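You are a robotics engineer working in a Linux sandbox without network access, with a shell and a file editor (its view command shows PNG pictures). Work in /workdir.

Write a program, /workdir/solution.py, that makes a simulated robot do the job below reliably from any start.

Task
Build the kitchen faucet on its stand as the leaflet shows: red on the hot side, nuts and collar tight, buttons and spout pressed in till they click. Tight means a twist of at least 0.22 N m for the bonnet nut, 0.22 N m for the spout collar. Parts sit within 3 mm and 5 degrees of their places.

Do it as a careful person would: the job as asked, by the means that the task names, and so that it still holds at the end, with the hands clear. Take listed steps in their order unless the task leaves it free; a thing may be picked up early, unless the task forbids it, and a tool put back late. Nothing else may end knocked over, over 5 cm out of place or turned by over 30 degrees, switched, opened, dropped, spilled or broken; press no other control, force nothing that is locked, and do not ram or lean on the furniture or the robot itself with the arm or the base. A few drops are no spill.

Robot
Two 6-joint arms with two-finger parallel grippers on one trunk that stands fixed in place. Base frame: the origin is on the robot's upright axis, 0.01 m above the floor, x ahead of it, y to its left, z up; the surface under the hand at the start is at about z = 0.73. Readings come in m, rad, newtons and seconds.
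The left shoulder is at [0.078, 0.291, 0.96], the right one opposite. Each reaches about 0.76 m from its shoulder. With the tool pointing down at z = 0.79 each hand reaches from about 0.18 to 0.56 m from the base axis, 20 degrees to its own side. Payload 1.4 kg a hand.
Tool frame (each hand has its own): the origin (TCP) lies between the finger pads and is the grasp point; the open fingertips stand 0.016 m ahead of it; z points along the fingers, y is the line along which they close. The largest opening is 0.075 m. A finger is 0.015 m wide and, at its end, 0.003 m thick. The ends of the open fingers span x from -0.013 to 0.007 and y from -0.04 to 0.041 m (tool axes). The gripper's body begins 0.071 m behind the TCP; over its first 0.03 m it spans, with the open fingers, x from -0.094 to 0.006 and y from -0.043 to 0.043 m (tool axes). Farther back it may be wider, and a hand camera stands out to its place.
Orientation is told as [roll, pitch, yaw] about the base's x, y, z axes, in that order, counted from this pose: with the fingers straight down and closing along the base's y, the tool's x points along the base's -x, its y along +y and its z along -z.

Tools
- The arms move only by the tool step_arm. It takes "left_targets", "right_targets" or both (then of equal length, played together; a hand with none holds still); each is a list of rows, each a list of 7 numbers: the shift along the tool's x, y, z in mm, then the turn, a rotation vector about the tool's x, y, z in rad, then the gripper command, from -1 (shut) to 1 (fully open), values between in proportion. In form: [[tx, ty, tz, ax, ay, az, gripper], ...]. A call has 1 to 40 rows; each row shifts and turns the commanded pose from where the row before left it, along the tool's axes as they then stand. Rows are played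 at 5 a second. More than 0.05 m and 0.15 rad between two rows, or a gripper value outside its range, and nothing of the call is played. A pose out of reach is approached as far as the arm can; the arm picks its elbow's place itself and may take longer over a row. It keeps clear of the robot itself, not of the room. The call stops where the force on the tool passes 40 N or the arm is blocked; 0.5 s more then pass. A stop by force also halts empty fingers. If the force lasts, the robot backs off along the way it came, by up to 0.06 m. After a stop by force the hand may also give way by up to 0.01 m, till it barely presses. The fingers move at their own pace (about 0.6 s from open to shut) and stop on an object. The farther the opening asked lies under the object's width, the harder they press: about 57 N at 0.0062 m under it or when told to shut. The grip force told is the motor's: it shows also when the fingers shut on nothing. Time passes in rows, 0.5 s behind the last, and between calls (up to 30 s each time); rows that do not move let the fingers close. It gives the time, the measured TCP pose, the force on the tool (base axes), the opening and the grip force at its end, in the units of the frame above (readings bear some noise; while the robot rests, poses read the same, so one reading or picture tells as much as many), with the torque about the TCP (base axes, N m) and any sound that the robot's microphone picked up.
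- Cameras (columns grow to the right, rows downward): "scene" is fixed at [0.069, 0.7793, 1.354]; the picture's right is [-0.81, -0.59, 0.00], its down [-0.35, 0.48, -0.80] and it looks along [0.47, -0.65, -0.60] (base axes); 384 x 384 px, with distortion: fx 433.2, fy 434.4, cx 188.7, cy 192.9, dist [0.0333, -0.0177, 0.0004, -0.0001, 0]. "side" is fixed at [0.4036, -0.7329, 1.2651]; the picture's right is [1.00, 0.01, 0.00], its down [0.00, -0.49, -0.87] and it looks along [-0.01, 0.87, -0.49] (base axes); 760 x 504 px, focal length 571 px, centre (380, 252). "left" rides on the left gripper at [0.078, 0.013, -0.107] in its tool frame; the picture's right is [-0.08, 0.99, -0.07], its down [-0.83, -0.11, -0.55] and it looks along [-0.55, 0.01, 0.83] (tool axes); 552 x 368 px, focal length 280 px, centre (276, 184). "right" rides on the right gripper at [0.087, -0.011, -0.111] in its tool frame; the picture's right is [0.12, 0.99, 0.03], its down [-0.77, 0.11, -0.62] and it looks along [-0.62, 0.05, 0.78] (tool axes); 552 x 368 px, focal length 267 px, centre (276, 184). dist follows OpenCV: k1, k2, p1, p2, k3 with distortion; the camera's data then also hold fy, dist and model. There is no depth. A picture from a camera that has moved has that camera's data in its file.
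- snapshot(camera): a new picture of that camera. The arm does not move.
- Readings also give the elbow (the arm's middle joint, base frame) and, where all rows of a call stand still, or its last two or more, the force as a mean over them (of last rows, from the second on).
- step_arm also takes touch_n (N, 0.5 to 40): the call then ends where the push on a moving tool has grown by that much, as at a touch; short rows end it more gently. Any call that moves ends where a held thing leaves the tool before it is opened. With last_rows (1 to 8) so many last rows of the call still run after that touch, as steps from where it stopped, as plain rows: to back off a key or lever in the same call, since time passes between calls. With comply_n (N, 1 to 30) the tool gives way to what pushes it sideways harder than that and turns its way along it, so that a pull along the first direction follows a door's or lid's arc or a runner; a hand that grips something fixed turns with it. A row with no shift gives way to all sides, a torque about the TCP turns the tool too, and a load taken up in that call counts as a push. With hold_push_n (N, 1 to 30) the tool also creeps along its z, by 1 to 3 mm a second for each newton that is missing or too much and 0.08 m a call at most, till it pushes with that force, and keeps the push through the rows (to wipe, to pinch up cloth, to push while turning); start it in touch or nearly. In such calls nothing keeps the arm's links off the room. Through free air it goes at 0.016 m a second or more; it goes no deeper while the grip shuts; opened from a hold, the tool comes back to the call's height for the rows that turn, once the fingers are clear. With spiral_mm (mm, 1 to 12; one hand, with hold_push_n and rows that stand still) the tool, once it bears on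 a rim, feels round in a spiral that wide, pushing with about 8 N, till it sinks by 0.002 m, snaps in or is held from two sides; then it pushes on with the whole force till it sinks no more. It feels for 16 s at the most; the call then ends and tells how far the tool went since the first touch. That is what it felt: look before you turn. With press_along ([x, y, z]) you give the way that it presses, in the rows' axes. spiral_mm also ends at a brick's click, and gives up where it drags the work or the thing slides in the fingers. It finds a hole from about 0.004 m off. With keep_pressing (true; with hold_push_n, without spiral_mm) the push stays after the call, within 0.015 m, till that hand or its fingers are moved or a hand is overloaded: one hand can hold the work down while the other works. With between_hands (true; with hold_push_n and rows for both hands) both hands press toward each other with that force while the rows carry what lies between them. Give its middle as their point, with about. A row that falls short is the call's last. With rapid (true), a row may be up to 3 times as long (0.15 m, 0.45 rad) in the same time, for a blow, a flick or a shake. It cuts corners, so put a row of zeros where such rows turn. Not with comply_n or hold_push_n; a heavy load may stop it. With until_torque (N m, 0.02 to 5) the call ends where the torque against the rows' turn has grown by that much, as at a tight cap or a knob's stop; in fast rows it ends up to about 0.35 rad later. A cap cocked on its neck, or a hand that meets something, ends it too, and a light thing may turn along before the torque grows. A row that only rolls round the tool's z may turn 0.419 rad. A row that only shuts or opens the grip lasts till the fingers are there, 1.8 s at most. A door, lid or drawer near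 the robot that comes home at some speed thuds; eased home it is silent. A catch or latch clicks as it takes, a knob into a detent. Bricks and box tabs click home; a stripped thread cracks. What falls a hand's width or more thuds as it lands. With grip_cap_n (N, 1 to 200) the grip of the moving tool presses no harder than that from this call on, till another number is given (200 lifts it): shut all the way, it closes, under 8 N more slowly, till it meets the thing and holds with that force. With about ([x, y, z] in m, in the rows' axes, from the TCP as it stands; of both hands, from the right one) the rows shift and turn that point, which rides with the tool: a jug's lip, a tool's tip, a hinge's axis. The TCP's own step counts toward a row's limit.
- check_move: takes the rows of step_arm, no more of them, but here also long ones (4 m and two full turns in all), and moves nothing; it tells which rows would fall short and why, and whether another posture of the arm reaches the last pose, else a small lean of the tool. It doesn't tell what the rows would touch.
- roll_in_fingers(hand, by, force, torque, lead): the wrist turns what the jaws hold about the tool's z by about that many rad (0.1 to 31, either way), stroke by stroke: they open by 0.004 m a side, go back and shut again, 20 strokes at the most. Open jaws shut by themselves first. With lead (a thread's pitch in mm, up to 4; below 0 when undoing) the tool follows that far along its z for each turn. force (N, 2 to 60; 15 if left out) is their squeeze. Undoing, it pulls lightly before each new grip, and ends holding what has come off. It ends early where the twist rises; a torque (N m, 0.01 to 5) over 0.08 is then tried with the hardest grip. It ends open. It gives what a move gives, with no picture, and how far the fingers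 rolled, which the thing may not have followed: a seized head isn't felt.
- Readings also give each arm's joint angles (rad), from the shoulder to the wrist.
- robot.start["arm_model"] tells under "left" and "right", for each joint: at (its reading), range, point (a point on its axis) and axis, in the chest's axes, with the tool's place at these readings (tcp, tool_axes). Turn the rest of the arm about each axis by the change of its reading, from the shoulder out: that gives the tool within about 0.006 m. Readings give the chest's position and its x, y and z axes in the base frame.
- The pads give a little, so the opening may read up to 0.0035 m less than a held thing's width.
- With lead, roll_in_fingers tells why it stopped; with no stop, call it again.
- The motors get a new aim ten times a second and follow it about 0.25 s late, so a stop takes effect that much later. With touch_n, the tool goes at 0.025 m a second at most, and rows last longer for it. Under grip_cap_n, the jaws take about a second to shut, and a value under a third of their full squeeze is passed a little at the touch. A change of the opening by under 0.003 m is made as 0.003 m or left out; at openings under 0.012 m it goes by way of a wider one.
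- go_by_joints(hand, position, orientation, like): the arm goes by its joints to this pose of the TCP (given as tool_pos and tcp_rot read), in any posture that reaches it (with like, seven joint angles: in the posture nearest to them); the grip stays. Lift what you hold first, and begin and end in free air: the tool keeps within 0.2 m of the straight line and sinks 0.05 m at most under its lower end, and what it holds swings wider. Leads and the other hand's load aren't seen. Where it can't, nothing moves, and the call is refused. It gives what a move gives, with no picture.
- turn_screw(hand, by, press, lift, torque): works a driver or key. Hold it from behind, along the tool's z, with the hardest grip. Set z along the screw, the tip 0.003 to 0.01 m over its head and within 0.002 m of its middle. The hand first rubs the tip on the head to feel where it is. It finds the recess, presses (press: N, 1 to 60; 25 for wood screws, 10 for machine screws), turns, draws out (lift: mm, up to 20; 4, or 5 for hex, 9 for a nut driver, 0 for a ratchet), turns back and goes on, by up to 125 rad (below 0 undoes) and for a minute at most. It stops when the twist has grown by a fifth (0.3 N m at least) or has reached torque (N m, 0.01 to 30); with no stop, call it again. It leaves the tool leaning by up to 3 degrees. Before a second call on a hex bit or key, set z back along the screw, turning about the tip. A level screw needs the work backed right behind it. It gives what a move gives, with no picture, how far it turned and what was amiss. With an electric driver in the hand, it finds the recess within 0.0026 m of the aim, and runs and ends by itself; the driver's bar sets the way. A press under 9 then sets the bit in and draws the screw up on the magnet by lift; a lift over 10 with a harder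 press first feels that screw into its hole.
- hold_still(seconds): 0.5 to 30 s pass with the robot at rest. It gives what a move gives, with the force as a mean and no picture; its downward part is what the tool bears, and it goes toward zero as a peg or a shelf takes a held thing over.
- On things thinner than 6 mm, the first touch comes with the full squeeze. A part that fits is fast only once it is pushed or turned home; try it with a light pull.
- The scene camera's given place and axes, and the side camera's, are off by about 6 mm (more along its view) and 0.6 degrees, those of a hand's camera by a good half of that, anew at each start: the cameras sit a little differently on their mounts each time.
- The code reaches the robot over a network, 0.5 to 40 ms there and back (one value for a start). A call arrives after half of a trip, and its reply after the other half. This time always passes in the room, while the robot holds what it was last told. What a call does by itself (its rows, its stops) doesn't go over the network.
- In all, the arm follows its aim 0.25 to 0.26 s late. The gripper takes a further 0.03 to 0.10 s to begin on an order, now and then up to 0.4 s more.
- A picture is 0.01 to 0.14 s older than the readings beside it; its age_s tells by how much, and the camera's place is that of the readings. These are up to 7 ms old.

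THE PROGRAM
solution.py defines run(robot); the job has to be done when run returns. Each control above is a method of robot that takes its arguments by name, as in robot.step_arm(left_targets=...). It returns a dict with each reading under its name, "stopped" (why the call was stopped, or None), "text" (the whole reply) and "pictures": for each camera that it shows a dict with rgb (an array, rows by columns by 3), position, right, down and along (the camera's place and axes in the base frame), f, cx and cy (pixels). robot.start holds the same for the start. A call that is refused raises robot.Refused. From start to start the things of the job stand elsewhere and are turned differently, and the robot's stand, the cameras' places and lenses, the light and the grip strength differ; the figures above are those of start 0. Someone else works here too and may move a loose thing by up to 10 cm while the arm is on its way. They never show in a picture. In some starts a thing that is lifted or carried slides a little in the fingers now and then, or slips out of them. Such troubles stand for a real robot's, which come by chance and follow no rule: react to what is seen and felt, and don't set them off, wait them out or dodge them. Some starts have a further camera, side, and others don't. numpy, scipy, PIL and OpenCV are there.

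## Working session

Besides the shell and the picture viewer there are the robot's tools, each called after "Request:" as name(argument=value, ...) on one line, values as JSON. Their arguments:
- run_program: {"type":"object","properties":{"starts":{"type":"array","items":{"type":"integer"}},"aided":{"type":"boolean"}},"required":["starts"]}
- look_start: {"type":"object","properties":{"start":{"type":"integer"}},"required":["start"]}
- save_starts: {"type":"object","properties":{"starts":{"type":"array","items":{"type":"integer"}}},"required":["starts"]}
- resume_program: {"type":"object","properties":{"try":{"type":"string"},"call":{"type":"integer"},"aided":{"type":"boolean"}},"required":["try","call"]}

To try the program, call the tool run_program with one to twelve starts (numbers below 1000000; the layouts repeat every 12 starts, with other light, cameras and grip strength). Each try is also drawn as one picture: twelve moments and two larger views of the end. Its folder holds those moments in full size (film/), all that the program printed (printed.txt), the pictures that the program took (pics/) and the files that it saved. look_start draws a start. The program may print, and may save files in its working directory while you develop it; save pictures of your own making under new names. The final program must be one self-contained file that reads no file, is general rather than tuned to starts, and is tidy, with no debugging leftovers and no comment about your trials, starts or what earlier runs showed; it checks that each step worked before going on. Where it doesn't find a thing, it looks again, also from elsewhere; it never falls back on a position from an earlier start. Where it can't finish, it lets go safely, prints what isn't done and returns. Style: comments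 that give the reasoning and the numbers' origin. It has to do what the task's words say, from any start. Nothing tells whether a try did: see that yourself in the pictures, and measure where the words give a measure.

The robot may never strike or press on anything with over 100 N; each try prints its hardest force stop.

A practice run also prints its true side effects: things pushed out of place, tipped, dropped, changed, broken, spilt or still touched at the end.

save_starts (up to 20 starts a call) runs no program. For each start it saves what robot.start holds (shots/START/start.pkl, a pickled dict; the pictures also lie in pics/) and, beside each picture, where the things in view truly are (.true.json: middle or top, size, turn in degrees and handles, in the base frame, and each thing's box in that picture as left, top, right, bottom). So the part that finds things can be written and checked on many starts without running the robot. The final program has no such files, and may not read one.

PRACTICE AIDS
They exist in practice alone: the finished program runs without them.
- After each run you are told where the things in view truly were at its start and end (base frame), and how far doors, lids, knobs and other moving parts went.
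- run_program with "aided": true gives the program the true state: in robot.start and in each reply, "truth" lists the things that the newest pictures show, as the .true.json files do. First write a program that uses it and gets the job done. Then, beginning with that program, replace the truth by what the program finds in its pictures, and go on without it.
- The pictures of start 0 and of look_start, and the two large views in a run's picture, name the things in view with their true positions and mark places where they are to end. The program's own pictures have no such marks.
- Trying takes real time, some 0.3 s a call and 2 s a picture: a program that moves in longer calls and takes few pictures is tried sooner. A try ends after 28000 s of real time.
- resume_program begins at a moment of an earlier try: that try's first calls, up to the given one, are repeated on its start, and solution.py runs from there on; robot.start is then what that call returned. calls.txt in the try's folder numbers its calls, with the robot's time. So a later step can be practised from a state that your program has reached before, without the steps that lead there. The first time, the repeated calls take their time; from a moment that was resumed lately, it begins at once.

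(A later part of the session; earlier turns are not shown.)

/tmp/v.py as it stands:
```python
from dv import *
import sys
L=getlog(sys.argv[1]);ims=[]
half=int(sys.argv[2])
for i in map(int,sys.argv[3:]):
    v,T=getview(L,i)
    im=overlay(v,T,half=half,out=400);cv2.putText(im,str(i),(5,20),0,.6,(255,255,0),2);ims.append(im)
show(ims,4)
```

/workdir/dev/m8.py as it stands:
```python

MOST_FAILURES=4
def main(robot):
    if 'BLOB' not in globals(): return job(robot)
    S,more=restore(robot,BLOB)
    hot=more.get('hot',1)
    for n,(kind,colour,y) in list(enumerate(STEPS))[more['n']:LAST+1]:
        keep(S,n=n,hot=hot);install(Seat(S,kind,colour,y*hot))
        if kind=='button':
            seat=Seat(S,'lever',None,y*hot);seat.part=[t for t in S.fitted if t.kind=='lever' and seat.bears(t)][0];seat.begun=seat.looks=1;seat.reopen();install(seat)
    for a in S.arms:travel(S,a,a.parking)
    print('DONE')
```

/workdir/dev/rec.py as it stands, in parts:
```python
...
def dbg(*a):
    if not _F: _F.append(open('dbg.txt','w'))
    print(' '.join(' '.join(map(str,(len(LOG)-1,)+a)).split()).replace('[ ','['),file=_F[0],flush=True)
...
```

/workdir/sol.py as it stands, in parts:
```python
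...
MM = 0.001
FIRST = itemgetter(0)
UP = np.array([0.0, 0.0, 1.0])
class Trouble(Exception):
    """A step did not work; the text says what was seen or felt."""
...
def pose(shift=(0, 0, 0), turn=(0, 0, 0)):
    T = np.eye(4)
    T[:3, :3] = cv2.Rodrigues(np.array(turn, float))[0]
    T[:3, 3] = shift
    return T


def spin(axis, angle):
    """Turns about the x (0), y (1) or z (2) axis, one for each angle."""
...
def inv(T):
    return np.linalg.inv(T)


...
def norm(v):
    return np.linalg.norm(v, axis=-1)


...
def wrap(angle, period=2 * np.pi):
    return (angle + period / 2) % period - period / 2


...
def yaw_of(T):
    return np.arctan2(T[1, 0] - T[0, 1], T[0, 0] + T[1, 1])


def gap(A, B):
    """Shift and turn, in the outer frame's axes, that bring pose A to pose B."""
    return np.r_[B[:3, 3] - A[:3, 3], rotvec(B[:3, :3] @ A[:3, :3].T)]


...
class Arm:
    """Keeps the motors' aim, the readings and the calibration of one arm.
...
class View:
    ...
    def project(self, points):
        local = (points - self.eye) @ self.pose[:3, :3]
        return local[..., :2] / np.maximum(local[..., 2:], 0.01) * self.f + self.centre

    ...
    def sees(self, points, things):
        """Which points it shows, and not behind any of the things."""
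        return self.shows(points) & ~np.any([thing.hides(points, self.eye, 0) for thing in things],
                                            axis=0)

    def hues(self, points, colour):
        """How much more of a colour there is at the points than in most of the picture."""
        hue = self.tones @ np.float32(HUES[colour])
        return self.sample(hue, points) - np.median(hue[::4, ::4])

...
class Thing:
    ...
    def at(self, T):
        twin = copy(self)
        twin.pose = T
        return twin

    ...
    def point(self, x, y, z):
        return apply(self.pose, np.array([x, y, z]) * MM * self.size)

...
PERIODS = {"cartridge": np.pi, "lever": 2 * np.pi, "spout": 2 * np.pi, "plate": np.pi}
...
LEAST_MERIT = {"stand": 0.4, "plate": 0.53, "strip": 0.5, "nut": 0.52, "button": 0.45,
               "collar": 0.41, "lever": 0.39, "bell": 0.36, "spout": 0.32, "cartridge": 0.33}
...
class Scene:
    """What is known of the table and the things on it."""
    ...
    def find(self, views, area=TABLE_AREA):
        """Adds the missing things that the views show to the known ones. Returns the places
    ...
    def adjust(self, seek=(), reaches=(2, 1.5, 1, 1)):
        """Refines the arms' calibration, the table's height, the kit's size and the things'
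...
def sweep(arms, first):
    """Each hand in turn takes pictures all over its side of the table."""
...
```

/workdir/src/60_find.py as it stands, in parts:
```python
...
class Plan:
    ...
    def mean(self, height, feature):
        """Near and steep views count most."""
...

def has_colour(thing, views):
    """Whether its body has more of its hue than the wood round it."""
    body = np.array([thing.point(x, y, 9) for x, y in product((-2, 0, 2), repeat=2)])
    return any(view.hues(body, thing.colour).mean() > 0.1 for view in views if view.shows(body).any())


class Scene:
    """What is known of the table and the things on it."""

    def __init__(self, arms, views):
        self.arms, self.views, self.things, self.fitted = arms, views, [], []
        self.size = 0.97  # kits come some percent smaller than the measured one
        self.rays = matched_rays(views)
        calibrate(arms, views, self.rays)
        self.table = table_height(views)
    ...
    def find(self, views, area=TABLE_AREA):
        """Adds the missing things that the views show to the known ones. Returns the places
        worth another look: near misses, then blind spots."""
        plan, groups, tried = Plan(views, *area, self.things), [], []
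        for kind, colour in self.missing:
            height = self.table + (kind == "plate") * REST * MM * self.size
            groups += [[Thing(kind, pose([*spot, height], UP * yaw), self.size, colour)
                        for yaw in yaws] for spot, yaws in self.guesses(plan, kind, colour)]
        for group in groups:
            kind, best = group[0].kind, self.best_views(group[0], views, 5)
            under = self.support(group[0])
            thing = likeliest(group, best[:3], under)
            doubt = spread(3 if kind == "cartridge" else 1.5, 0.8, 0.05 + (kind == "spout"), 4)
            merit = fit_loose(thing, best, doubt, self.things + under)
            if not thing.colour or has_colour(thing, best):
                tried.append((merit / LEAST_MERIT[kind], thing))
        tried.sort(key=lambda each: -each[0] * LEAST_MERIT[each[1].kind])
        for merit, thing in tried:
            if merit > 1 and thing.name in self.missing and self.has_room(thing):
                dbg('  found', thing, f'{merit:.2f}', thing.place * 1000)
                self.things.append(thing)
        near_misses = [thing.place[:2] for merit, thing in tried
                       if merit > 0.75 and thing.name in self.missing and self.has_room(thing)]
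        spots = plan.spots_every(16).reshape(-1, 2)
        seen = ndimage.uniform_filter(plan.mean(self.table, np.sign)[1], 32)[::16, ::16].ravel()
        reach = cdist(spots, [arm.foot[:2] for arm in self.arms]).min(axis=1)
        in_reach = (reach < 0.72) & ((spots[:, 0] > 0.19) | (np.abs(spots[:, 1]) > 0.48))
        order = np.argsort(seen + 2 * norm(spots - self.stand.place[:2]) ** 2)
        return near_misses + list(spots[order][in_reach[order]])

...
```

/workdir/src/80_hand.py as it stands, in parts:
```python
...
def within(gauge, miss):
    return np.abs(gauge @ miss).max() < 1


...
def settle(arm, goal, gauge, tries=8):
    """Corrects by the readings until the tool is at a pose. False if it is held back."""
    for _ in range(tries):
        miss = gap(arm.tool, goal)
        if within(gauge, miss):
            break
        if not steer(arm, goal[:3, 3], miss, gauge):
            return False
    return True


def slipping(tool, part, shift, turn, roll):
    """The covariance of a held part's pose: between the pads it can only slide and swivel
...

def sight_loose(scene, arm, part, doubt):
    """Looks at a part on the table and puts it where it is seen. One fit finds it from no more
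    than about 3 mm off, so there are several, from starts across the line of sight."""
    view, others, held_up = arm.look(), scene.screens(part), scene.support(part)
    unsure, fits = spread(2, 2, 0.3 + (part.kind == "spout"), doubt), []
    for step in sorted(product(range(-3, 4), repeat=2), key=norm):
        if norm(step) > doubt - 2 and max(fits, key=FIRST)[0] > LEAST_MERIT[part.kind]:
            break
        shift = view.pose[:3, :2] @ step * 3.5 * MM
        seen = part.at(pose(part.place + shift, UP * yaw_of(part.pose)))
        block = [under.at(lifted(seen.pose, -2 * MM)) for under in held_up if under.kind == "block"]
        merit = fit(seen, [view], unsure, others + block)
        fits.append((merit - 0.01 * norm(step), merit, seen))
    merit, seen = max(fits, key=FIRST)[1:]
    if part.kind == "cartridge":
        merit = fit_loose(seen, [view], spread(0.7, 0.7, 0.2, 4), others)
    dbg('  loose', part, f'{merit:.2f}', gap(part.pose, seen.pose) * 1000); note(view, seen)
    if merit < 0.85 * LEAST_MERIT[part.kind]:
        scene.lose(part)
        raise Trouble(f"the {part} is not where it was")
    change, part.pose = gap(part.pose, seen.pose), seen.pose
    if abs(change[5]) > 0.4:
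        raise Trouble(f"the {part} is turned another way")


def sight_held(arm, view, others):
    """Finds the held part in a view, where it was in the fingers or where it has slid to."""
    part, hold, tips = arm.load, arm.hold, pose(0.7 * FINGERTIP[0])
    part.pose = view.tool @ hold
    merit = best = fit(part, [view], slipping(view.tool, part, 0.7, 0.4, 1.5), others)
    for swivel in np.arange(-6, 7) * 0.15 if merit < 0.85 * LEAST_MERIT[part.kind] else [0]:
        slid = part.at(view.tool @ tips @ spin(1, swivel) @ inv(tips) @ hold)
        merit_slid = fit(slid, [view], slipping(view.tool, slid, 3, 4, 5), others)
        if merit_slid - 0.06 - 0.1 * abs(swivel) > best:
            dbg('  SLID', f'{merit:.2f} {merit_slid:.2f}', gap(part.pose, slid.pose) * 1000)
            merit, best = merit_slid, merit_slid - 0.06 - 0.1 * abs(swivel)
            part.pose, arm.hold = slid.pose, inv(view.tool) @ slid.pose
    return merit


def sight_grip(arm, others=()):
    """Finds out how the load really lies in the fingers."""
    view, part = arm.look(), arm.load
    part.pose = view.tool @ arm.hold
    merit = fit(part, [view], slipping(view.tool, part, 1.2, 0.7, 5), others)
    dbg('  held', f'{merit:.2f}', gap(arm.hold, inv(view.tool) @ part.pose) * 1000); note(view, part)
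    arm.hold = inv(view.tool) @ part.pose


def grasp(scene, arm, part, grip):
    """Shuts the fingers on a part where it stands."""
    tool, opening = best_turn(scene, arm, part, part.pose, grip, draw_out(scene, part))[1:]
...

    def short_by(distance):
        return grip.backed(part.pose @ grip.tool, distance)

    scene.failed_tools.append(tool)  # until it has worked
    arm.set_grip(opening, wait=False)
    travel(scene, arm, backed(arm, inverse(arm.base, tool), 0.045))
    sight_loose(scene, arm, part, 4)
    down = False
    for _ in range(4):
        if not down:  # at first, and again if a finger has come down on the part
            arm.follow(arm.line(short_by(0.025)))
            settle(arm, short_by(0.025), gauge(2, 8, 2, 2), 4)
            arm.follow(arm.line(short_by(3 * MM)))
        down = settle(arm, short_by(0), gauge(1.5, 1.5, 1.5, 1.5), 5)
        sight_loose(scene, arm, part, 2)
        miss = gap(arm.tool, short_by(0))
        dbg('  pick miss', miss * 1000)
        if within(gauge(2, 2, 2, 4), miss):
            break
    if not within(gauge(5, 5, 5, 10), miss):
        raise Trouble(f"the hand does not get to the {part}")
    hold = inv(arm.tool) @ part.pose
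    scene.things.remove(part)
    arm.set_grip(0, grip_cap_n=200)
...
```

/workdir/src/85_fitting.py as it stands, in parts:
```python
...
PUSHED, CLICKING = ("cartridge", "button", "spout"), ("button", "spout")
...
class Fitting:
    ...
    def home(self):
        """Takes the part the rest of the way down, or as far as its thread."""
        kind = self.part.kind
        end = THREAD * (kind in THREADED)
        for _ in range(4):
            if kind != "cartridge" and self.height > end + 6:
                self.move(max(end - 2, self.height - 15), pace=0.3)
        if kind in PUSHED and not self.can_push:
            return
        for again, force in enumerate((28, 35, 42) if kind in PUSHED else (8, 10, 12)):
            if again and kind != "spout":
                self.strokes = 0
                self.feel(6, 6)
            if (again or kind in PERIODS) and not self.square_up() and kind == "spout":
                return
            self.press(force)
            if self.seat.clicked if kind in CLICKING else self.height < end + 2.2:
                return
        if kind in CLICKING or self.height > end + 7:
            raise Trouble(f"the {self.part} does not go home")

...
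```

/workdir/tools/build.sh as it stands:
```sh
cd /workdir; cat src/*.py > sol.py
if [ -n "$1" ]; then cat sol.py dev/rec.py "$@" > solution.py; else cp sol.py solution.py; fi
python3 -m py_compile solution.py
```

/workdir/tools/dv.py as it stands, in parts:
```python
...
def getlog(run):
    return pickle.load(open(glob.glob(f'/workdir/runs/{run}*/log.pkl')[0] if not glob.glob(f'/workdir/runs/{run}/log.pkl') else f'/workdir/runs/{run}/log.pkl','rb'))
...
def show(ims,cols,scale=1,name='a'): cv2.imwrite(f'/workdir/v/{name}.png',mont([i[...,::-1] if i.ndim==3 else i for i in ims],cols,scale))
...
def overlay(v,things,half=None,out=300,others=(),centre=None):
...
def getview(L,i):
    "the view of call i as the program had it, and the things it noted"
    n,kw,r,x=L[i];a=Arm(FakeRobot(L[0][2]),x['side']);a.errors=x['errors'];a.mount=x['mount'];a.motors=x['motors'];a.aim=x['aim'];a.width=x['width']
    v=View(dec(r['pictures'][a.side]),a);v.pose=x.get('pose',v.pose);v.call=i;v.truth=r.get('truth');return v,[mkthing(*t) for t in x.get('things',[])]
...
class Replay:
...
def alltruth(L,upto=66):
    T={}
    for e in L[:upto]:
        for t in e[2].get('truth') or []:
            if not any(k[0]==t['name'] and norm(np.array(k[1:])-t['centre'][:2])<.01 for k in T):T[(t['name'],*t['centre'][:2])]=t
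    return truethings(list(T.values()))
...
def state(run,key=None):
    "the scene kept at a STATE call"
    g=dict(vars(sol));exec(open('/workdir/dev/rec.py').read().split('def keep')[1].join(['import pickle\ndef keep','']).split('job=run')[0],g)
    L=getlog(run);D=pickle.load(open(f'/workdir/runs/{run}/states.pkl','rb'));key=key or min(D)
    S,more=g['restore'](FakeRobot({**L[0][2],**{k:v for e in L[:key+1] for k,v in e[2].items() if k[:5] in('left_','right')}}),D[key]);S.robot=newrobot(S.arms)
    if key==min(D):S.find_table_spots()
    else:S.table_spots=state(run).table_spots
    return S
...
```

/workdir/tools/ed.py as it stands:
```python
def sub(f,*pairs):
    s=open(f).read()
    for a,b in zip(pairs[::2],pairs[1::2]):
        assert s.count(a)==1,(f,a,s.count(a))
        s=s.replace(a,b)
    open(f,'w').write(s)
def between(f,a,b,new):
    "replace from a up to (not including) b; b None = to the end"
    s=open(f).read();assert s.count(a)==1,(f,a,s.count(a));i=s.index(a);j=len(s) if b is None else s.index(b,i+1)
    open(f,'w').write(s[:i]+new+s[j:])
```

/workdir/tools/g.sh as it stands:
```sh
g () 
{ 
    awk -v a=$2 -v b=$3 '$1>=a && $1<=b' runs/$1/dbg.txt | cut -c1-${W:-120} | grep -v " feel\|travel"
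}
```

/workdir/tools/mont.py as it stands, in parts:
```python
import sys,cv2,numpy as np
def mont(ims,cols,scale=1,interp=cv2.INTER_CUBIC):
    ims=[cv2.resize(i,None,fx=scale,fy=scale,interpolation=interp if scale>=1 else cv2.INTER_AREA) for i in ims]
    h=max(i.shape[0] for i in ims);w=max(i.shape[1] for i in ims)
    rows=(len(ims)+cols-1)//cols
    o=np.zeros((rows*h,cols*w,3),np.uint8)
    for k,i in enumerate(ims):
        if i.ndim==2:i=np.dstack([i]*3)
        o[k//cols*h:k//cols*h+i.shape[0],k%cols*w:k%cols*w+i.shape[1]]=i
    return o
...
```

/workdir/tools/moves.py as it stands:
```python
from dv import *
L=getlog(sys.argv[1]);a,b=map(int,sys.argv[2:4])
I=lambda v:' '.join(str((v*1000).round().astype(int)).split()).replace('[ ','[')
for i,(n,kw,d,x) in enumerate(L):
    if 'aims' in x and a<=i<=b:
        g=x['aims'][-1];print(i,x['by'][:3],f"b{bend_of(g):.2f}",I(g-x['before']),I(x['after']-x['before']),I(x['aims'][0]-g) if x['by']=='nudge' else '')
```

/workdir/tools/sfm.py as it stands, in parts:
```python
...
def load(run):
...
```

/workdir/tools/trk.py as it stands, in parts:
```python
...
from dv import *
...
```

View /workdir/v/a.png

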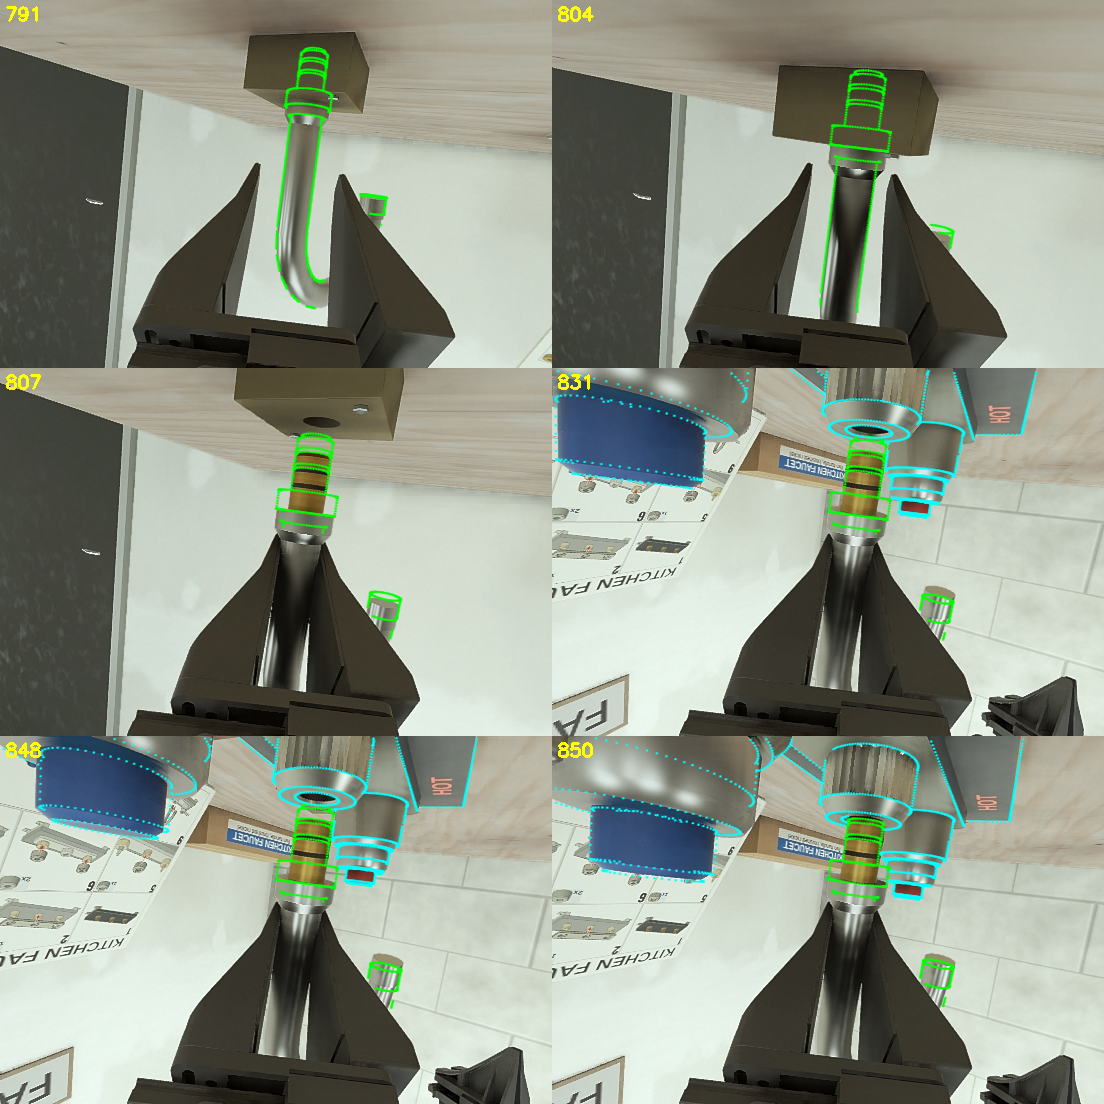

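```bash
cd /workdir && for r in runs/04[012]_* runs/038_*; do awk -v r=$r '/PART spout/{if(last)print r,held,"|",last; on=1;last="";held=$5" "$6" "$7} on&&/ held /{held=held" held "$3} on&&/ look /{last=$3" h "$6} END{if(last)print r,held,"|",last}' $r/dbg.txt; done | cut -c6-; cat > /tmp/hm.py <<'E'
import os,collections,numpy as np
H=collections.defaultdict(list);K=collections.defaultdict(list)
for run in sorted(os.listdir('runs')):
    if run<'040':continue
    for l in open(f'runs/{run}/dbg.txt'):
        w=l.split()
        if len(w)>3 and w[1]=='PART':k=w[3] if w[2] in('red','blue') else w[2]
        if len(w)>2 and w[1]=='held':H[k].append(float(w[2]))
        if len(w)>2 and w[1]=='look':K[k].append(float(w[2]))
for k in H:print(k,len(H[k]),np.percentile(H[k],[0,10,50]).round(2),np.percentile(K[k],[1,10,50]).round(2))
E
python3 /tmp/hm.py
```

```text
040_start72 ('right', 60)  held 0.54 | 0.48 h 1.6
040_start72 ('left', 10)  | 0.52 h -2.0
040_start74 ('right', 65)  held 0.54 | 0.53 h 2.1
040_start74 ('left', 5)  | 0.65 h -1.1
040_start75 ('right', 65)  held 0.47 | 0.45 h 3.0
040_start75 ('left', 0)  | 0.61 h 1.7
040_start82 ('right', 65)  held 0.57 | 0.51 h 2.2
040_start82 ('left', 15)  | 0.63 h -2.7
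041_start76 ('right', 55)  held 0.55 | 0.44 h 5.8
041_start76 ('left', 15)  | 0.62 h -1.6
041_start77 ('right', 60)  held 0.57 | 0.54 h 4.1
041_start77 ('left', 0)  | 0.54 h -1.3
041_start81 ('right', 60)  held 0.56 | 0.53 h 5.1
041_start81 ('left', 0)  | 0.62 h 0.3
041_start92 ('left', 65)  held 0.57 | 0.53 h 5.5
041_start92 ('left', -5)  | 0.68 h -0.1
042_start102 ('right', 65)  held 0.56 | 0.50 h 5.7
042_start102 ('left', 10)  | 0.46 h -1.2
042_start103 ('right', 65)  held 0.58 | 0.57 h 3.1
042_start103 ('left', 10)  | 0.60 h -1.7
042_start93 ('right', 60)  held 0.31 | 0.29 h 17.9
042_start97 ('right', 55)  held 0.58 | 0.47 h 4.0
042_start97 ('left', 15)  | 0.58 h -2.6
042_start99 ('right', 60)  held 0.52 | 0.48 h 3.8
042_start99 ('left', 0)  | 0.61 h -0.8
038_start67 ('right', 60)  held 0.51 | 0.44 h 3.8
038_start67 ('left', 10)  | 0.47 h -1.8
038_start71 ('right', 60)  held 0.48 | 0.50 h 3.9
038_start71 ('left', 5)  | 0.52 h -0.3
plate 22 [0.59 0.63 0.69] [0.6  0.63 0.71]
cartridge 30 [0.45 0.48 0.55] [0.35 0.44 0.52]
nut 35 [0.62 0.67 0.74] [0.63 0.67 0.72]
collar 15 [0.57 0.59 0.68] [0.55 0.6  0.66]
bell 37 [0.57 0.62 0.68] [0.55 0.62 0.7 ]
lever 32 [0.42 0.51 0.61] [0.42 0.52 0.6 ]
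button 29 [0.57 0.6  0.66] [0.52 0.54 0.62]
spout 13 [0.31 0.48 0.56] [0.29 0.45 0.52]
```

```bash
cd /workdir && cat > /tmp/e3.py <<'E'
from ed import *
sub('src/80_hand.py','''    for swivel in np.arange(-6, 7) * 0.15 if merit < 0.85 * LEAST_MERIT[part.kind] else [0]:
        slid = part.at(view.tool @ tips @ spin(1, swivel) @ inv(tips) @ hold)
''','''    slips = [(k * 0.15, 0) for k in range(-6, 7)] + [(0, k * 4 * MM) for k in (-3, -2, -1, 1, 2, 3)]
    for swivel, shift in slips if merit < SURE_MERIT else [(0, 0)]:
        slid = part.at(view.tool @ tips @ spin(1, swivel) @ inv(tips) @ hold @ pose(UP * shift))
''','''    arm.hold = inv(view.tool) @ part.pose


def grasp''','''    arm.hold = inv(view.tool) @ part.pose
    sight_held(arm, view, ())


def grasp''','def sight_grip(arm, others=()):','def sight_grip(arm):','slipping(view.tool, part, 1.2, 0.7, 5), others)','slipping(view.tool, part, 1.2, 0.7, 5))',
'''        if norm(step) > doubt - 2 and max(fits, key=FIRST)[0] > LEAST_MERIT[part.kind]:
''','''        if norm(step) > surely and max(fits, key=FIRST)[0] > SURE_MERIT:
''','''    for step in sorted(product(range(-3, 4)''','''    # Seen from the side, the block's edge passes for the spout's flange.
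    surely = 3 if held_up and part.kind == "spout" else doubt - 2
    for step in sorted(product(range(-3, 4)''','def sight_loose','''SURE_MERIT = 0.45  # close up, a fit with less may be a false one


def sight_loose''')
sub('src/85_fitting.py','''        if kind in PUSHED and not self.can_push:
''','''        if kind == "spout" and self.height > 12:  # let go there, it would topple
            raise Trouble("the spout does not sink into the collar")
        if kind in PUSHED and not self.can_push:
''')
E
PYTHONPATH=tools python3 /tmp/e3.py && tools/build.sh dev/m8.py && cat > /tmp/sp2.py <<'E'
from dv import *
import time
sol.note=lambda*a:0
run='042_start93';L=getlog(run);S=state(run,786);sp=[t for t in S.things if t.kind=='spout'][0];ims=[]
for i,d in((791,4),(798,2),(804,2)):
    v,T=getview(L,i)
    class A:look=lambda s:v
    t0=time.time();sight_loose(S,A(),sp,d);print(time.time()-t0);ims.append(overlay(v,[copy(sp)],out=260,half=90,centre=v.project(sp.point(0,0,40))))
v,T=getview(L,807);a=v.arm;a.load=T[0];a.hold=inv(v.tool)@T[0].pose;a.look=lambda:v;sight_grip(a);ims.append(overlay(v,[a.load],out=260,half=90,centre=v.project(a.load.point(0,0,40))))
show(ims,4)
E
./py /tmp/sp2.py
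```

```text
  loose spout 0.61 [  1.6  -0.4  -2.4 -20.2 -26.  -15.4]
0.531818151473999
  loose spout 0.66 [-0.3  0.2  5.2  3.4 39.   3.1]
0.3885495662689209
  loose spout 0.70 [-0.4  0.9  0.1  1.4  1.9  3.1]
0.3514060974121094
  held 0.31 [ 0.3  0.  -0.7 -0.4  3.9  1.2]
  SLID 0.31 0.44 [-1.6  0.3  7.7 14.7 86.  13.6]
  SLID 0.44 0.55 [ -1.2   0.3   0.4  -6.8 -49.3 -11.1]
```

View /workdir/v/a.png

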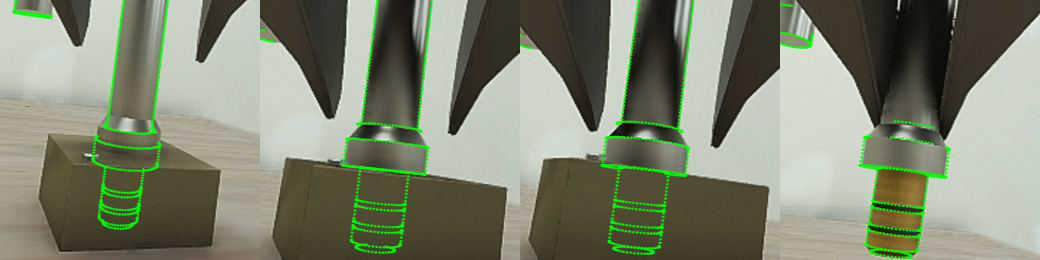

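```bash
cd /workdir && PYTHONPATH=tools python3 -c "
from ed import *
sub('src/80_hand.py','max(fits, key=FIRST)[0] > SURE_MERIT:','max(fits, key=FIRST)[0] > max(SURE_MERIT, least):','''    unsure, fits = spread''','''    least = LEAST_MERIT[part.kind]
    unsure, fits = spread''','''    if merit < 0.85 * LEAST_MERIT[part.kind]:
        scene.lose''','''    if merit < 0.85 * least:
        scene.lose''')"; . tools/g.sh; g 042_start93 750 757 | grep SIDE; g 042_start103 851 883 | cut -c1-120; g 042_start103 896 960 | cut -c1-120; ./py tools/moves.py 042_start103 852 868 | cut -c1-150
```

```text
756 SIDE 0.52 [-0.2 -0.2 1. -16.5 6.4 -25.3] ('T', 431, 317, 82, 98.0, 1)
851 SIDE 0.53 [-0.6 -0.1 0.6 -23.3 31.6 -24.2] ('T', 524, 315, 87, 85.0, 1)
851 HOME [0.1 -0.2 0. -0.6 0.7 -0.4]
851 STATE {'n': 11, 'hot': 1}
851 None
851 PART blue button 12.6 ('left', 35)
851 RELAY [348. 376.] left 45 4.1 4.1
854 loose blue button 0.57 [4.7 -2.7 1.8 1.9 2.8 0.9]
862 loose blue button 0.44 [-3.7 -4.5 -4.9 -1. -2.5 -0. ]
862 pick miss [-4.7 -5.9 -5.5 -1.4 1.3 -3.5]
868 loose blue button 0.52 [1.3 2.6 -1.5 -0.5 -0.1 -0. ]
868 pick miss [-2.7 -1.7 -6.5 -5.8 -12.8 6.6]
874 loose blue button 0.50 [1. 1.7 0.5 -0.4 0.4 0. ]
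874 pick miss [-2. -1.3 -6.7 2.2 -16.7 5.2]
880 loose blue button 0.45 [-0.4 -0.3 0.6 -0.6 0.1 -0. ]
880 pick miss [-1.8 -0.9 -6. 10.4 -7.1 13.6]
880 TROUBLE the hand does not get to the blue button
883 PART blue button 15.5 ('left', 35)
883 FREE 1.9 left 36 [19.9 -1.5 0. ] 0.9
896 loose blue button 0.63 [-1.3 0. 1.8 0.9 -0.4 1.8]
896 PART blue button 13.9 ('left', 40)
896 RELAY [348. 376.] left 45 0.5 4.1
899 loose blue button 0.65 [0.5 1.3 -0.5 -1.4 2. 1. ]
906 loose blue button 0.49 [2. -0.7 -0.4 0.7 -0. -0. ]
906 pick miss [2.3 -1.2 -0. -7.7 -1.6 -6.1]
908 loose blue button 0.47 [0.5 -2.2 -0.1 -0.2 -0.9 -0. ]
908 pick miss [1.8 -0.7 -0.7 -4.6 1.6 0.7]
909 width 0.0205 0.021649169342717423
910 lift [0. 0. 20.] [-2.6 -0.3 13.3]
911 held 0.70 [0.9 -0. -1. 0.5 -1.7 -0.3]
918 PART blue button 4.1 ('left', 20)
921 loose blue button 0.64 [-2.1 0.1 -2. 0.2 1.5 0.1]
930 loose blue button 0.57 [1.3 1. -0.9 -0.4 -0. 0.1]
930 pick miss [5.2 0.7 -0.6 2.7 -5.5 -2.2]
936 loose blue button 0.54 [-0. -0.3 -0.4 0.1 -0.8 -0.1]
936 pick miss [5.6 0.8 -0.8 3.2 -8.3 -1.5]
942 loose blue button 0.55 [-0.6 -0.2 -0.2 -0.9 0.5 -0. ]
942 pick miss [5.7 0.8 -0.9 2.8 -8.5 0.6]
948 loose blue button 0.54 [-0.3 -0.1 -0.1 0.6 0.3 0. ]
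948 pick miss [5.5 0.8 -0.8 3.5 -10.7 0.6]
948 TROUBLE the hand does not get to the blue button
951 PART blue button 4.2 ('left', 20)
954 loose blue button 0.57 [0. -0.4 1.7 -2.1 -0.2 0.1]
853 fol b0.80 [-75 659 -582 -359 -241 -424] [-76 655 -582 -354 -232 -426] 
855 fol b0.77 [-7 56 -30 -28 -2 8] [-6 52 -24 -19 0 10] 
856 nud b0.77 [0 -8 0 -16 -6 0] [2 -2 0 -14 -2 -1] [0 0 0 -19 -20 0]
857 nud b0.77 [0 -8 0 0 -15 0] [2 0 0 1 -8 0] [0 0 0 0 -21 0]
858 nud b0.77 [-4 -8 0 0 -3 0] [-4 0 0 0 1 0] [-11 0 0 0 0 0]
859 fol b0.78 [-1 48 4 -47 7 -1] [2 51 4 -31 4 0] 
860 nud b0.78 [-7 -8 0 -20 12 -2] [-3 -2 -2 -17 9 -6] [-11 0 0 -20 21 -19]
861 nud b0.78 [-1 -2 0 -6 -11 7] [1 5 0 -9 -6 7] [0 48 0 -21 -22 18]
863 nud b0.78 [-9 -1 0 17 -5 -3] [-1 6 -11 14 -1 -7] [-12 48 0 19 -24 -18]
864 nud b0.78 [-11 -2 11 17 -5 2] [-2 0 2 0 1 0] [-14 49 0 20 -24 0]
865 nud b0.78 [-11 -1 11 18 -8 3] [0 1 -10 15 0 0] [-15 51 0 22 -26 17]
866 nud b0.78 [-13 4 21 13 -11 3] [0 2 0 0 -1 -1] [-17 52 0 23 -28 0]
867 nud b0.78 [-15 4 21 16 -12 3] [-2 2 -7 7 1 -2] [-19 54 0 25 -29 0]
```

```bash
cd /workdir && tools/build.sh dev/m8.py && ./py /tmp/v.py 042_start103 45 854 862 868 880 921 930 948 954; ./py tools/moves.py 042_start103 922 941 | cut -c1-150; ./py tools/trk.py 042_start103 853 866 cold button | cut -c1-120
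```

```text
922 fol b2.17 [-3 63 28 -95 7 0] [0 68 33 -100 3 0] 
923 nud b2.18 [-3 -11 0 0 0 -2] [-2 -11 0 0 -2 -5] [-11 -36 0 0 0 -20]
924 fol b2.19 [-1 87 14 -95 6 4] [2 86 26 -97 4 9] 
925 nud b2.20 [-4 8 0 -27 0 -6] [-2 7 0 -13 2 -2] [-11 36 0 -20 0 -19]
926 nud b2.20 [0 0 0 -16 -4 -5] [2 0 0 0 -2 -5] [0 0 0 -22 -20 -20]
927 nud b2.20 [-4 0 0 -18 0 1] [-4 0 0 0 0 1] [-11 0 0 -24 0 20]
928 nud b2.20 [0 0 0 -20 2 0] [0 0 0 0 2 0] [0 0 0 -26 20 0]
929 nud b2.20 [0 0 0 -22 0 0] [4 0 0 0 -2 -1] [0 0 0 -28 0 0]
931 nud b2.20 [0 7 0 -36 -4 0] [0 0 0 -1 0 0] [0 36 0 -30 -20 0]
932 nud b2.20 [0 9 0 -39 -2 0] [1 0 0 0 0 0] [0 38 0 -32 0 0]
933 nud b2.20 [0 11 0 -41 -5 0] [-1 0 0 0 0 0] [0 40 0 -34 -22 0]
934 nud b2.20 [0 13 0 -43 -4 0] [-2 1 0 0 0 0] [0 42 0 -36 0 0]
935 nud b2.20 [0 14 0 -46 0 0] [2 0 0 0 0 0] [0 44 0 -38 24 0]
937 nud b2.20 [0 18 0 -49 -5 0] [-2 0 0 0 0 0] [0 46 0 -40 -26 0]
938 nud b2.20 [0 20 0 -51 -1 0] [2 0 2 -2 0 0] [0 48 0 -42 27 0]
939 nud b2.20 [0 21 0 -54 -6 0] [-2 0 -2 0 0 0] [0 50 0 -44 -29 0]
940 nud b2.20 [0 24 0 -54 -2 0] [2 0 2 0 0 0] [0 52 0 -46 31 0]
941 nud b2.20 [0 25 0 -59 -6 0] [1 0 0 0 -2 -2] [0 54 0 -48 -32 0]
853 step l 20 [665. 372. 796.] [  0. -46. -30.] 0.0416 (677, 365, 730, 146.0, 0)
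855 step l 7 [666. 369. 776.] [ -1. -46. -29.] 0.0416 (677, 365, 730, 146.0, 0)
856 step l 6 [669. 370. 778.] [  0. -46. -29.] 0.0416 (677, 365, 730, 146.0, 0)
857 step l 6 [669. 370. 779.] [ -0. -47. -29.] 0.0416 (677, 365, 730, 146.0, 0)
858 step l 6 [669. 368. 779.] [ -0. -47. -29.] 0.0416 (677, 365, 730, 146.0, 0)
859 step l 7 [666. 369. 752.] [ -1. -45. -28.] 0.0414 (677, 365, 730, 146.0, 0)
860 step l 6 [670. 369. 754.] [  0. -46. -30.] 0.0416 (677, 365, 730, 146.0, 0)
861 step l 6 [670. 369. 752.] [ -0. -46. -29.] 0.0416 (677, 365, 730, 146.0, 0)
863 step l 6 [670. 368. 752.] [ -0. -46. -30.] 0.0414 (677, 365, 730, 146.0, 0)
864 step l 6 [669. 368. 752.] [ -0. -46. -30.] 0.0416 (677, 365, 730, 146.0, 0)
865 step l 6 [669. 367. 752.] [ -1. -46. -29.] 0.0416 (677, 365, 730, 146.0, 0)
```

View /workdir/v/a.png

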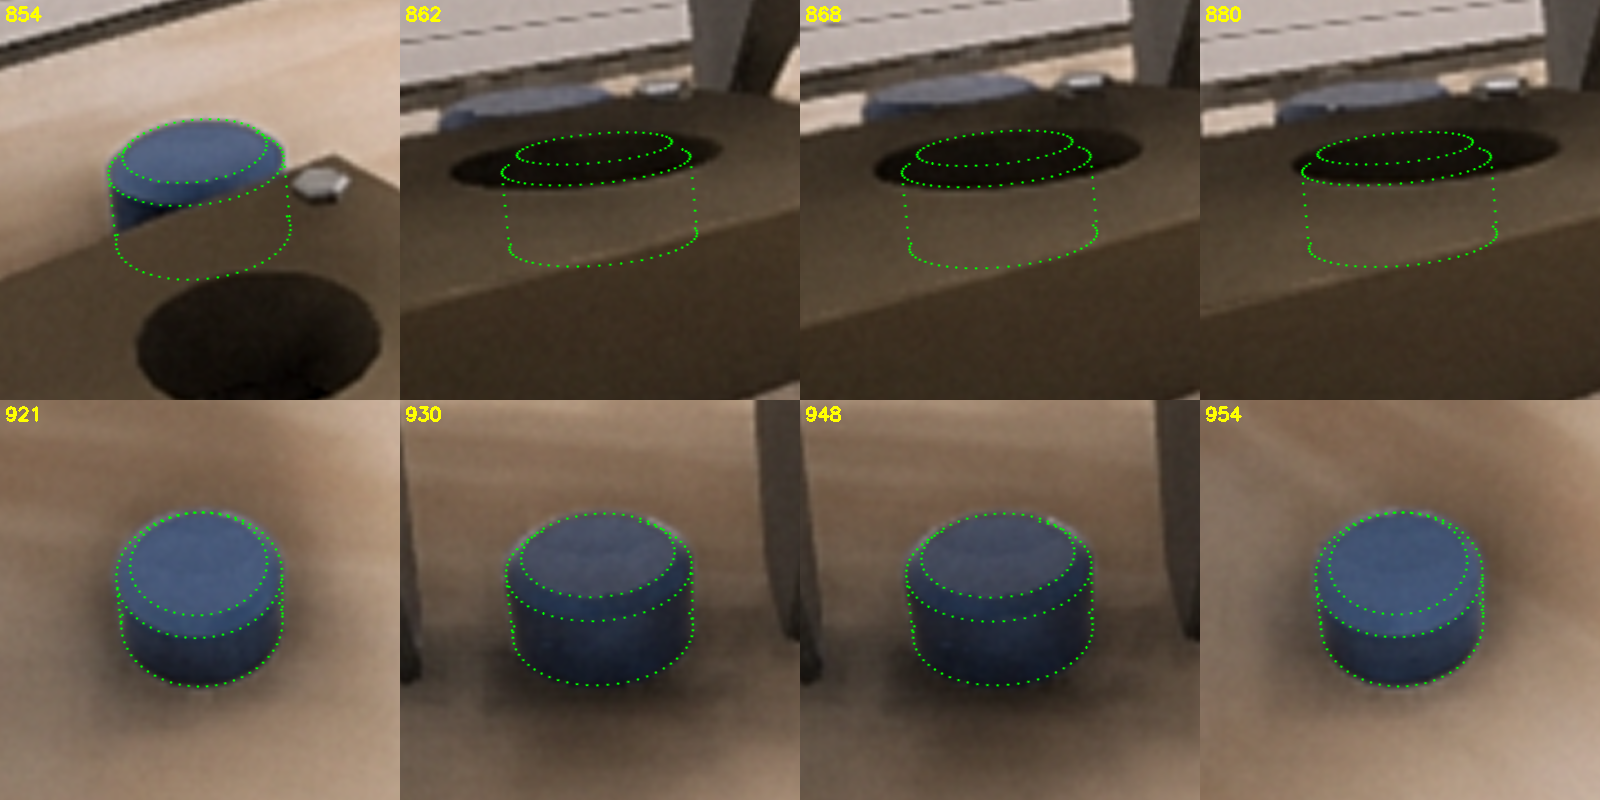

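```bash
cd /workdir && cat > /tmp/e4.py <<'E'
from ed import *
sub('src/80_hand.py','''            return False
    return True
''','''            return False
    return within(gauge / 2.5, gap(arm.tool, goal))
''','''    down = False
    for _ in range(4):
        if not down:  # at first, and again if a finger has come down on the part
''','''    down = False
    for higher in np.array([0, 0.5, 1, 1.5]) * MM:
        if not down:  # at first, and again if a finger has come down on the part or the table
''','''short_by(3 * MM)))
        down = settle(arm, short_by(0),''','''short_by(3 * MM + higher)))
        down = settle(arm, short_by(higher),''','''miss = gap(arm.tool, short_by(0))''','''miss = gap(arm.tool, short_by(higher))''',
'''        fits.append((merit - 0.01 * norm(step), merit, seen))
''','''        if part.colour and not has_colour(seen, [view]):
            merit *= 0.7
        fits.append((merit - 0.01 * norm(step), merit, seen))
''')
sub('src/60_find.py','''    body = np.array([thing.point(x, y, 9) for x, y in product((-2, 0, 2), repeat=2)])
''','''    height = 10 if thing.kind == "button" else 30
    body = np.array([thing.point(x, y, height) for x, y in product((-2, 0, 2), repeat=2)])
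''')
E
PYTHONPATH=tools python3 /tmp/e4.py && tools/build.sh dev/m8.py && grep -c "found strip" runs/04[012]*/dbg.txt | tr '\n' ' '; cat > /tmp/hc.py <<'E'
from dv import *
import os
R=[]
for run in sorted(os.listdir('runs')):
    if run<'036' or not os.path.exists(f'runs/{run}/log.pkl'):continue
    L=getlog(run)
    for l in open(f'runs/{run}/dbg.txt'):
        if ' loose red' in l or ' loose blue' in l:
            i=int(l.split()[0]);v,T=getview(L,i);t=T[0]
            body=np.array([t.point(x,y,10 if t.kind=='button' else 30) for x,y in product((-2,0,2),repeat=2)])
            R.append((v.hues(body,t.colour).mean(),run,i,str(t),l.split()[4]))
R.sort();print(len(R))
for r in R[:25]:print(round(r[0],2),*r[1:])
E
timeout 570 ./py /tmp/hc.py
```

```text
runs/040_start72/dbg.txt:1 runs/040_start74/dbg.txt:1 runs/040_start75/dbg.txt:1 runs/040_start80/dbg.txt:1 runs/040_start82/dbg.txt:1 runs/041_start73/dbg.txt:1 runs/041_start76/dbg.txt:1 runs/041_start77/dbg.txt:1 runs/041_start81/dbg.txt:1 runs/041_start92/dbg.txt:1 runs/042_start102/dbg.txt:1 runs/042_start103/dbg.txt:1 runs/042_start93/dbg.txt:1 runs/042_start97/dbg.txt:1 runs/042_start99/dbg.txt:1 332
-0.1 036_start37 1024 blue button 0.15
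-0.03 036_start56 746 red button 0.14
-0.03 036_start56 725 red button 0.08
-0.01 036_start56 720 red button 0.80
-0.01 036_start56 721 red button 0.80
0.01 036_start56 742 red button 0.78
0.01 042_start103 862 blue button 0.44
0.02 042_start103 880 blue button 0.45
0.03 042_start103 868 blue button 0.52
0.03 042_start103 874 blue button 0.50
0.05 042_start99 664 blue button 0.68
0.06 036_start42 853 red button 0.58
0.06 036_start42 852 red button 0.58
0.07 036_start56 739 red button 0.81
0.08 042_start102 911 red button 0.59
0.08 037_start42 11 red button 0.61
0.08 037_start42 10 red button 0.60
0.08 042_start102 910 red button 0.59
0.09 038_start63 780 blue button 0.73
0.1 040_start75 710 blue button 0.71
0.12 036_start56 188 blue cartridge 0.54
0.14 041_start92 690 red button 0.54
0.14 041_start92 689 red button 0.55
0.16 042_start103 906 blue button 0.49
0.17 042_start99 158 blue cartridge 0.54
```

```bash
cd /workdir && cat > /tmp/e5.py <<'E'
from ed import *
between('src/60_find.py','def has_colour','class Scene','''def has_colour(thing, views, others):
    """Whether much of its body has more of its hue than the wood; its top may only shine."""
    heights = (2, 6, 10) if thing.kind == "button" else (12, 24, 36)
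    body = np.array([thing.point(*point) for point in product((-5, 0, 5), (-5, 0, 5), heights)])
    return any((view.hues(seen, thing.colour) > 0.1).sum() > 0.3 * len(seen)
               for view in views for seen in [body[view.sees(body, others)]])


''')
sub('src/60_find.py','has_colour(thing, best)','has_colour(thing, best, self.things)')
sub('src/80_hand.py','has_colour(seen, [view])','has_colour(seen, [view], others)')
E
PYTHONPATH=tools python3 /tmp/e5.py && tools/build.sh dev/m8.py && cat > /tmp/hc.py <<'E'
from dv import *
import os
R=[]
for run in sorted(os.listdir('runs')):
    if run<'036' or not os.path.exists(f'runs/{run}/log.pkl'):continue
    L=getlog(run)
    try:O=[t for t in state(run).things if t.kind in('stand','strip')]
    except Exception:continue
    for l in open(f'runs/{run}/dbg.txt'):
        if ' loose red' in l or ' loose blue' in l:
            i=int(l.split()[0]);v,T=getview(L,i);t=T[0]
            body=np.array([t.point(*p) for p in product((-5,0,5),(-5,0,5),(2,6,10) if t.kind=='button' else (12,24,36))]);body=body[v.sees(body,O)]
            R.append(((v.hues(body,t.colour)>.1).sum()/max(len(body),1),len(body),run,i,str(t),l.split()[4]))
R.sort();print(len(R))
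for r in R[:18]:print(round(r[0],2),*r[1:])
E
timeout 570 ./py /tmp/hc.py
```

```text
332
0.0 2 036_start56 725 red button 0.08
0.0 3 036_start56 746 red button 0.14
0.0 4 042_start103 868 blue button 0.52
0.0 5 042_start103 874 blue button 0.50
0.0 6 042_start103 880 blue button 0.45
0.0 7 042_start103 862 blue button 0.44
0.0 27 036_start37 1024 blue button 0.15
0.33 27 036_start58 1137 red button 0.17
0.55 11 042_start99 664 blue button 0.68
0.56 27 038_start67 816 blue button 0.54
0.56 27 038_start67 818 blue button 0.54
0.67 27 042_start103 854 blue button 0.57
0.67 27 042_start103 906 blue button 0.49
0.67 27 042_start103 908 blue button 0.47
0.69 26 038_start71 259 blue cartridge 0.47
0.7 27 036_start58 216 blue cartridge 0.45
0.7 27 036_start58 220 blue cartridge 0.41
0.74 27 036_start56 188 blue cartridge 0.54
```

```bash
cd /workdir && cat tools/all.sh; grep -l "d_{" /tmp/*.py | head; cat > /tmp/sv.py <<'E'
from dv import *
import time
sol.dbg=lambda*a:0
for run in sys.argv[1:]:
    t0=time.time();L=getlog(run);R=Replay(L);arms=[Arm(R,h) for h in('left','right')]
    S=Scene(arms,sweep(arms,0))
    for _ in range(2):S.find(S.views);S.adjust()
    T=alltruth(L);out=[]
    for t in S.things:
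        if t.kind in('stand','strip'):continue
        c=[u for u in T if u.name==t.name];u=min(c,key=lambda u:norm(u.place-t.place))
        d=norm((u.place-t.place)[:2])*1000;y=np.degrees(wrap(yaw_of(u.pose)-yaw_of(t.pose),PERIODS.get(t.kind,1e-9)))
        if d>15 or abs(y)>8:out.append((str(t),round(d),round(y)))
    print(run,'missing',S.missing,out,round(time.time()-t0),flush=True)
E
(timeout 570 ./py /tmp/sv.py 042_start93 042_start97 042_start99 041_start73 041_start76 040_start80 040_start82 > /tmp/o1 2>&1 &  timeout 570 ./py /tmp/sv.py 042_start102 042_start103 041_start77 041_start92 040_start72 040_start74 038_start71 > /tmp/o2 2>&1; wait); cat /tmp/o1 /tmp/o2
```

```text
# tools/all.sh script.py : for all logged sweeps, two at a time
cd /workdir; export OMP_NUM_THREADS=1 OPENBLAS_NUM_THREADS=1
(ls runs | grep "^008_\|^028_"; echo 027_start3; echo 027_start6; echo 027_start8; cat more_sweeps.txt 2>/dev/null) | xargs -P2 -n1 ./py "$@"
/tmp/sp.py
042_start93 missing [] [('plate', 15, 1), ('bell', 18, 0), ('spout', 16, 1), ('lever', 15, 1), ('lever', 17, 1), ('bell', 20, 0)] 20
042_start97 missing [] [] 19
042_start99 missing [] [] 19
041_start73 missing [] [('lever', 3, 8)] 19
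041_start76 missing [] [('red cartridge', 3, -38)] 19
040_start80 missing [] [] 19
040_start82 missing [] [] 19
042_start102 missing [] [] 19
042_start103 missing [] [] 20
041_start77 missing [('bell', None)] [] 20
041_start92 missing [] [] 20
040_start72 missing [('nut', None)] [] 20
040_start74 missing [] [] 20
038_start71 missing [] [] 18
```

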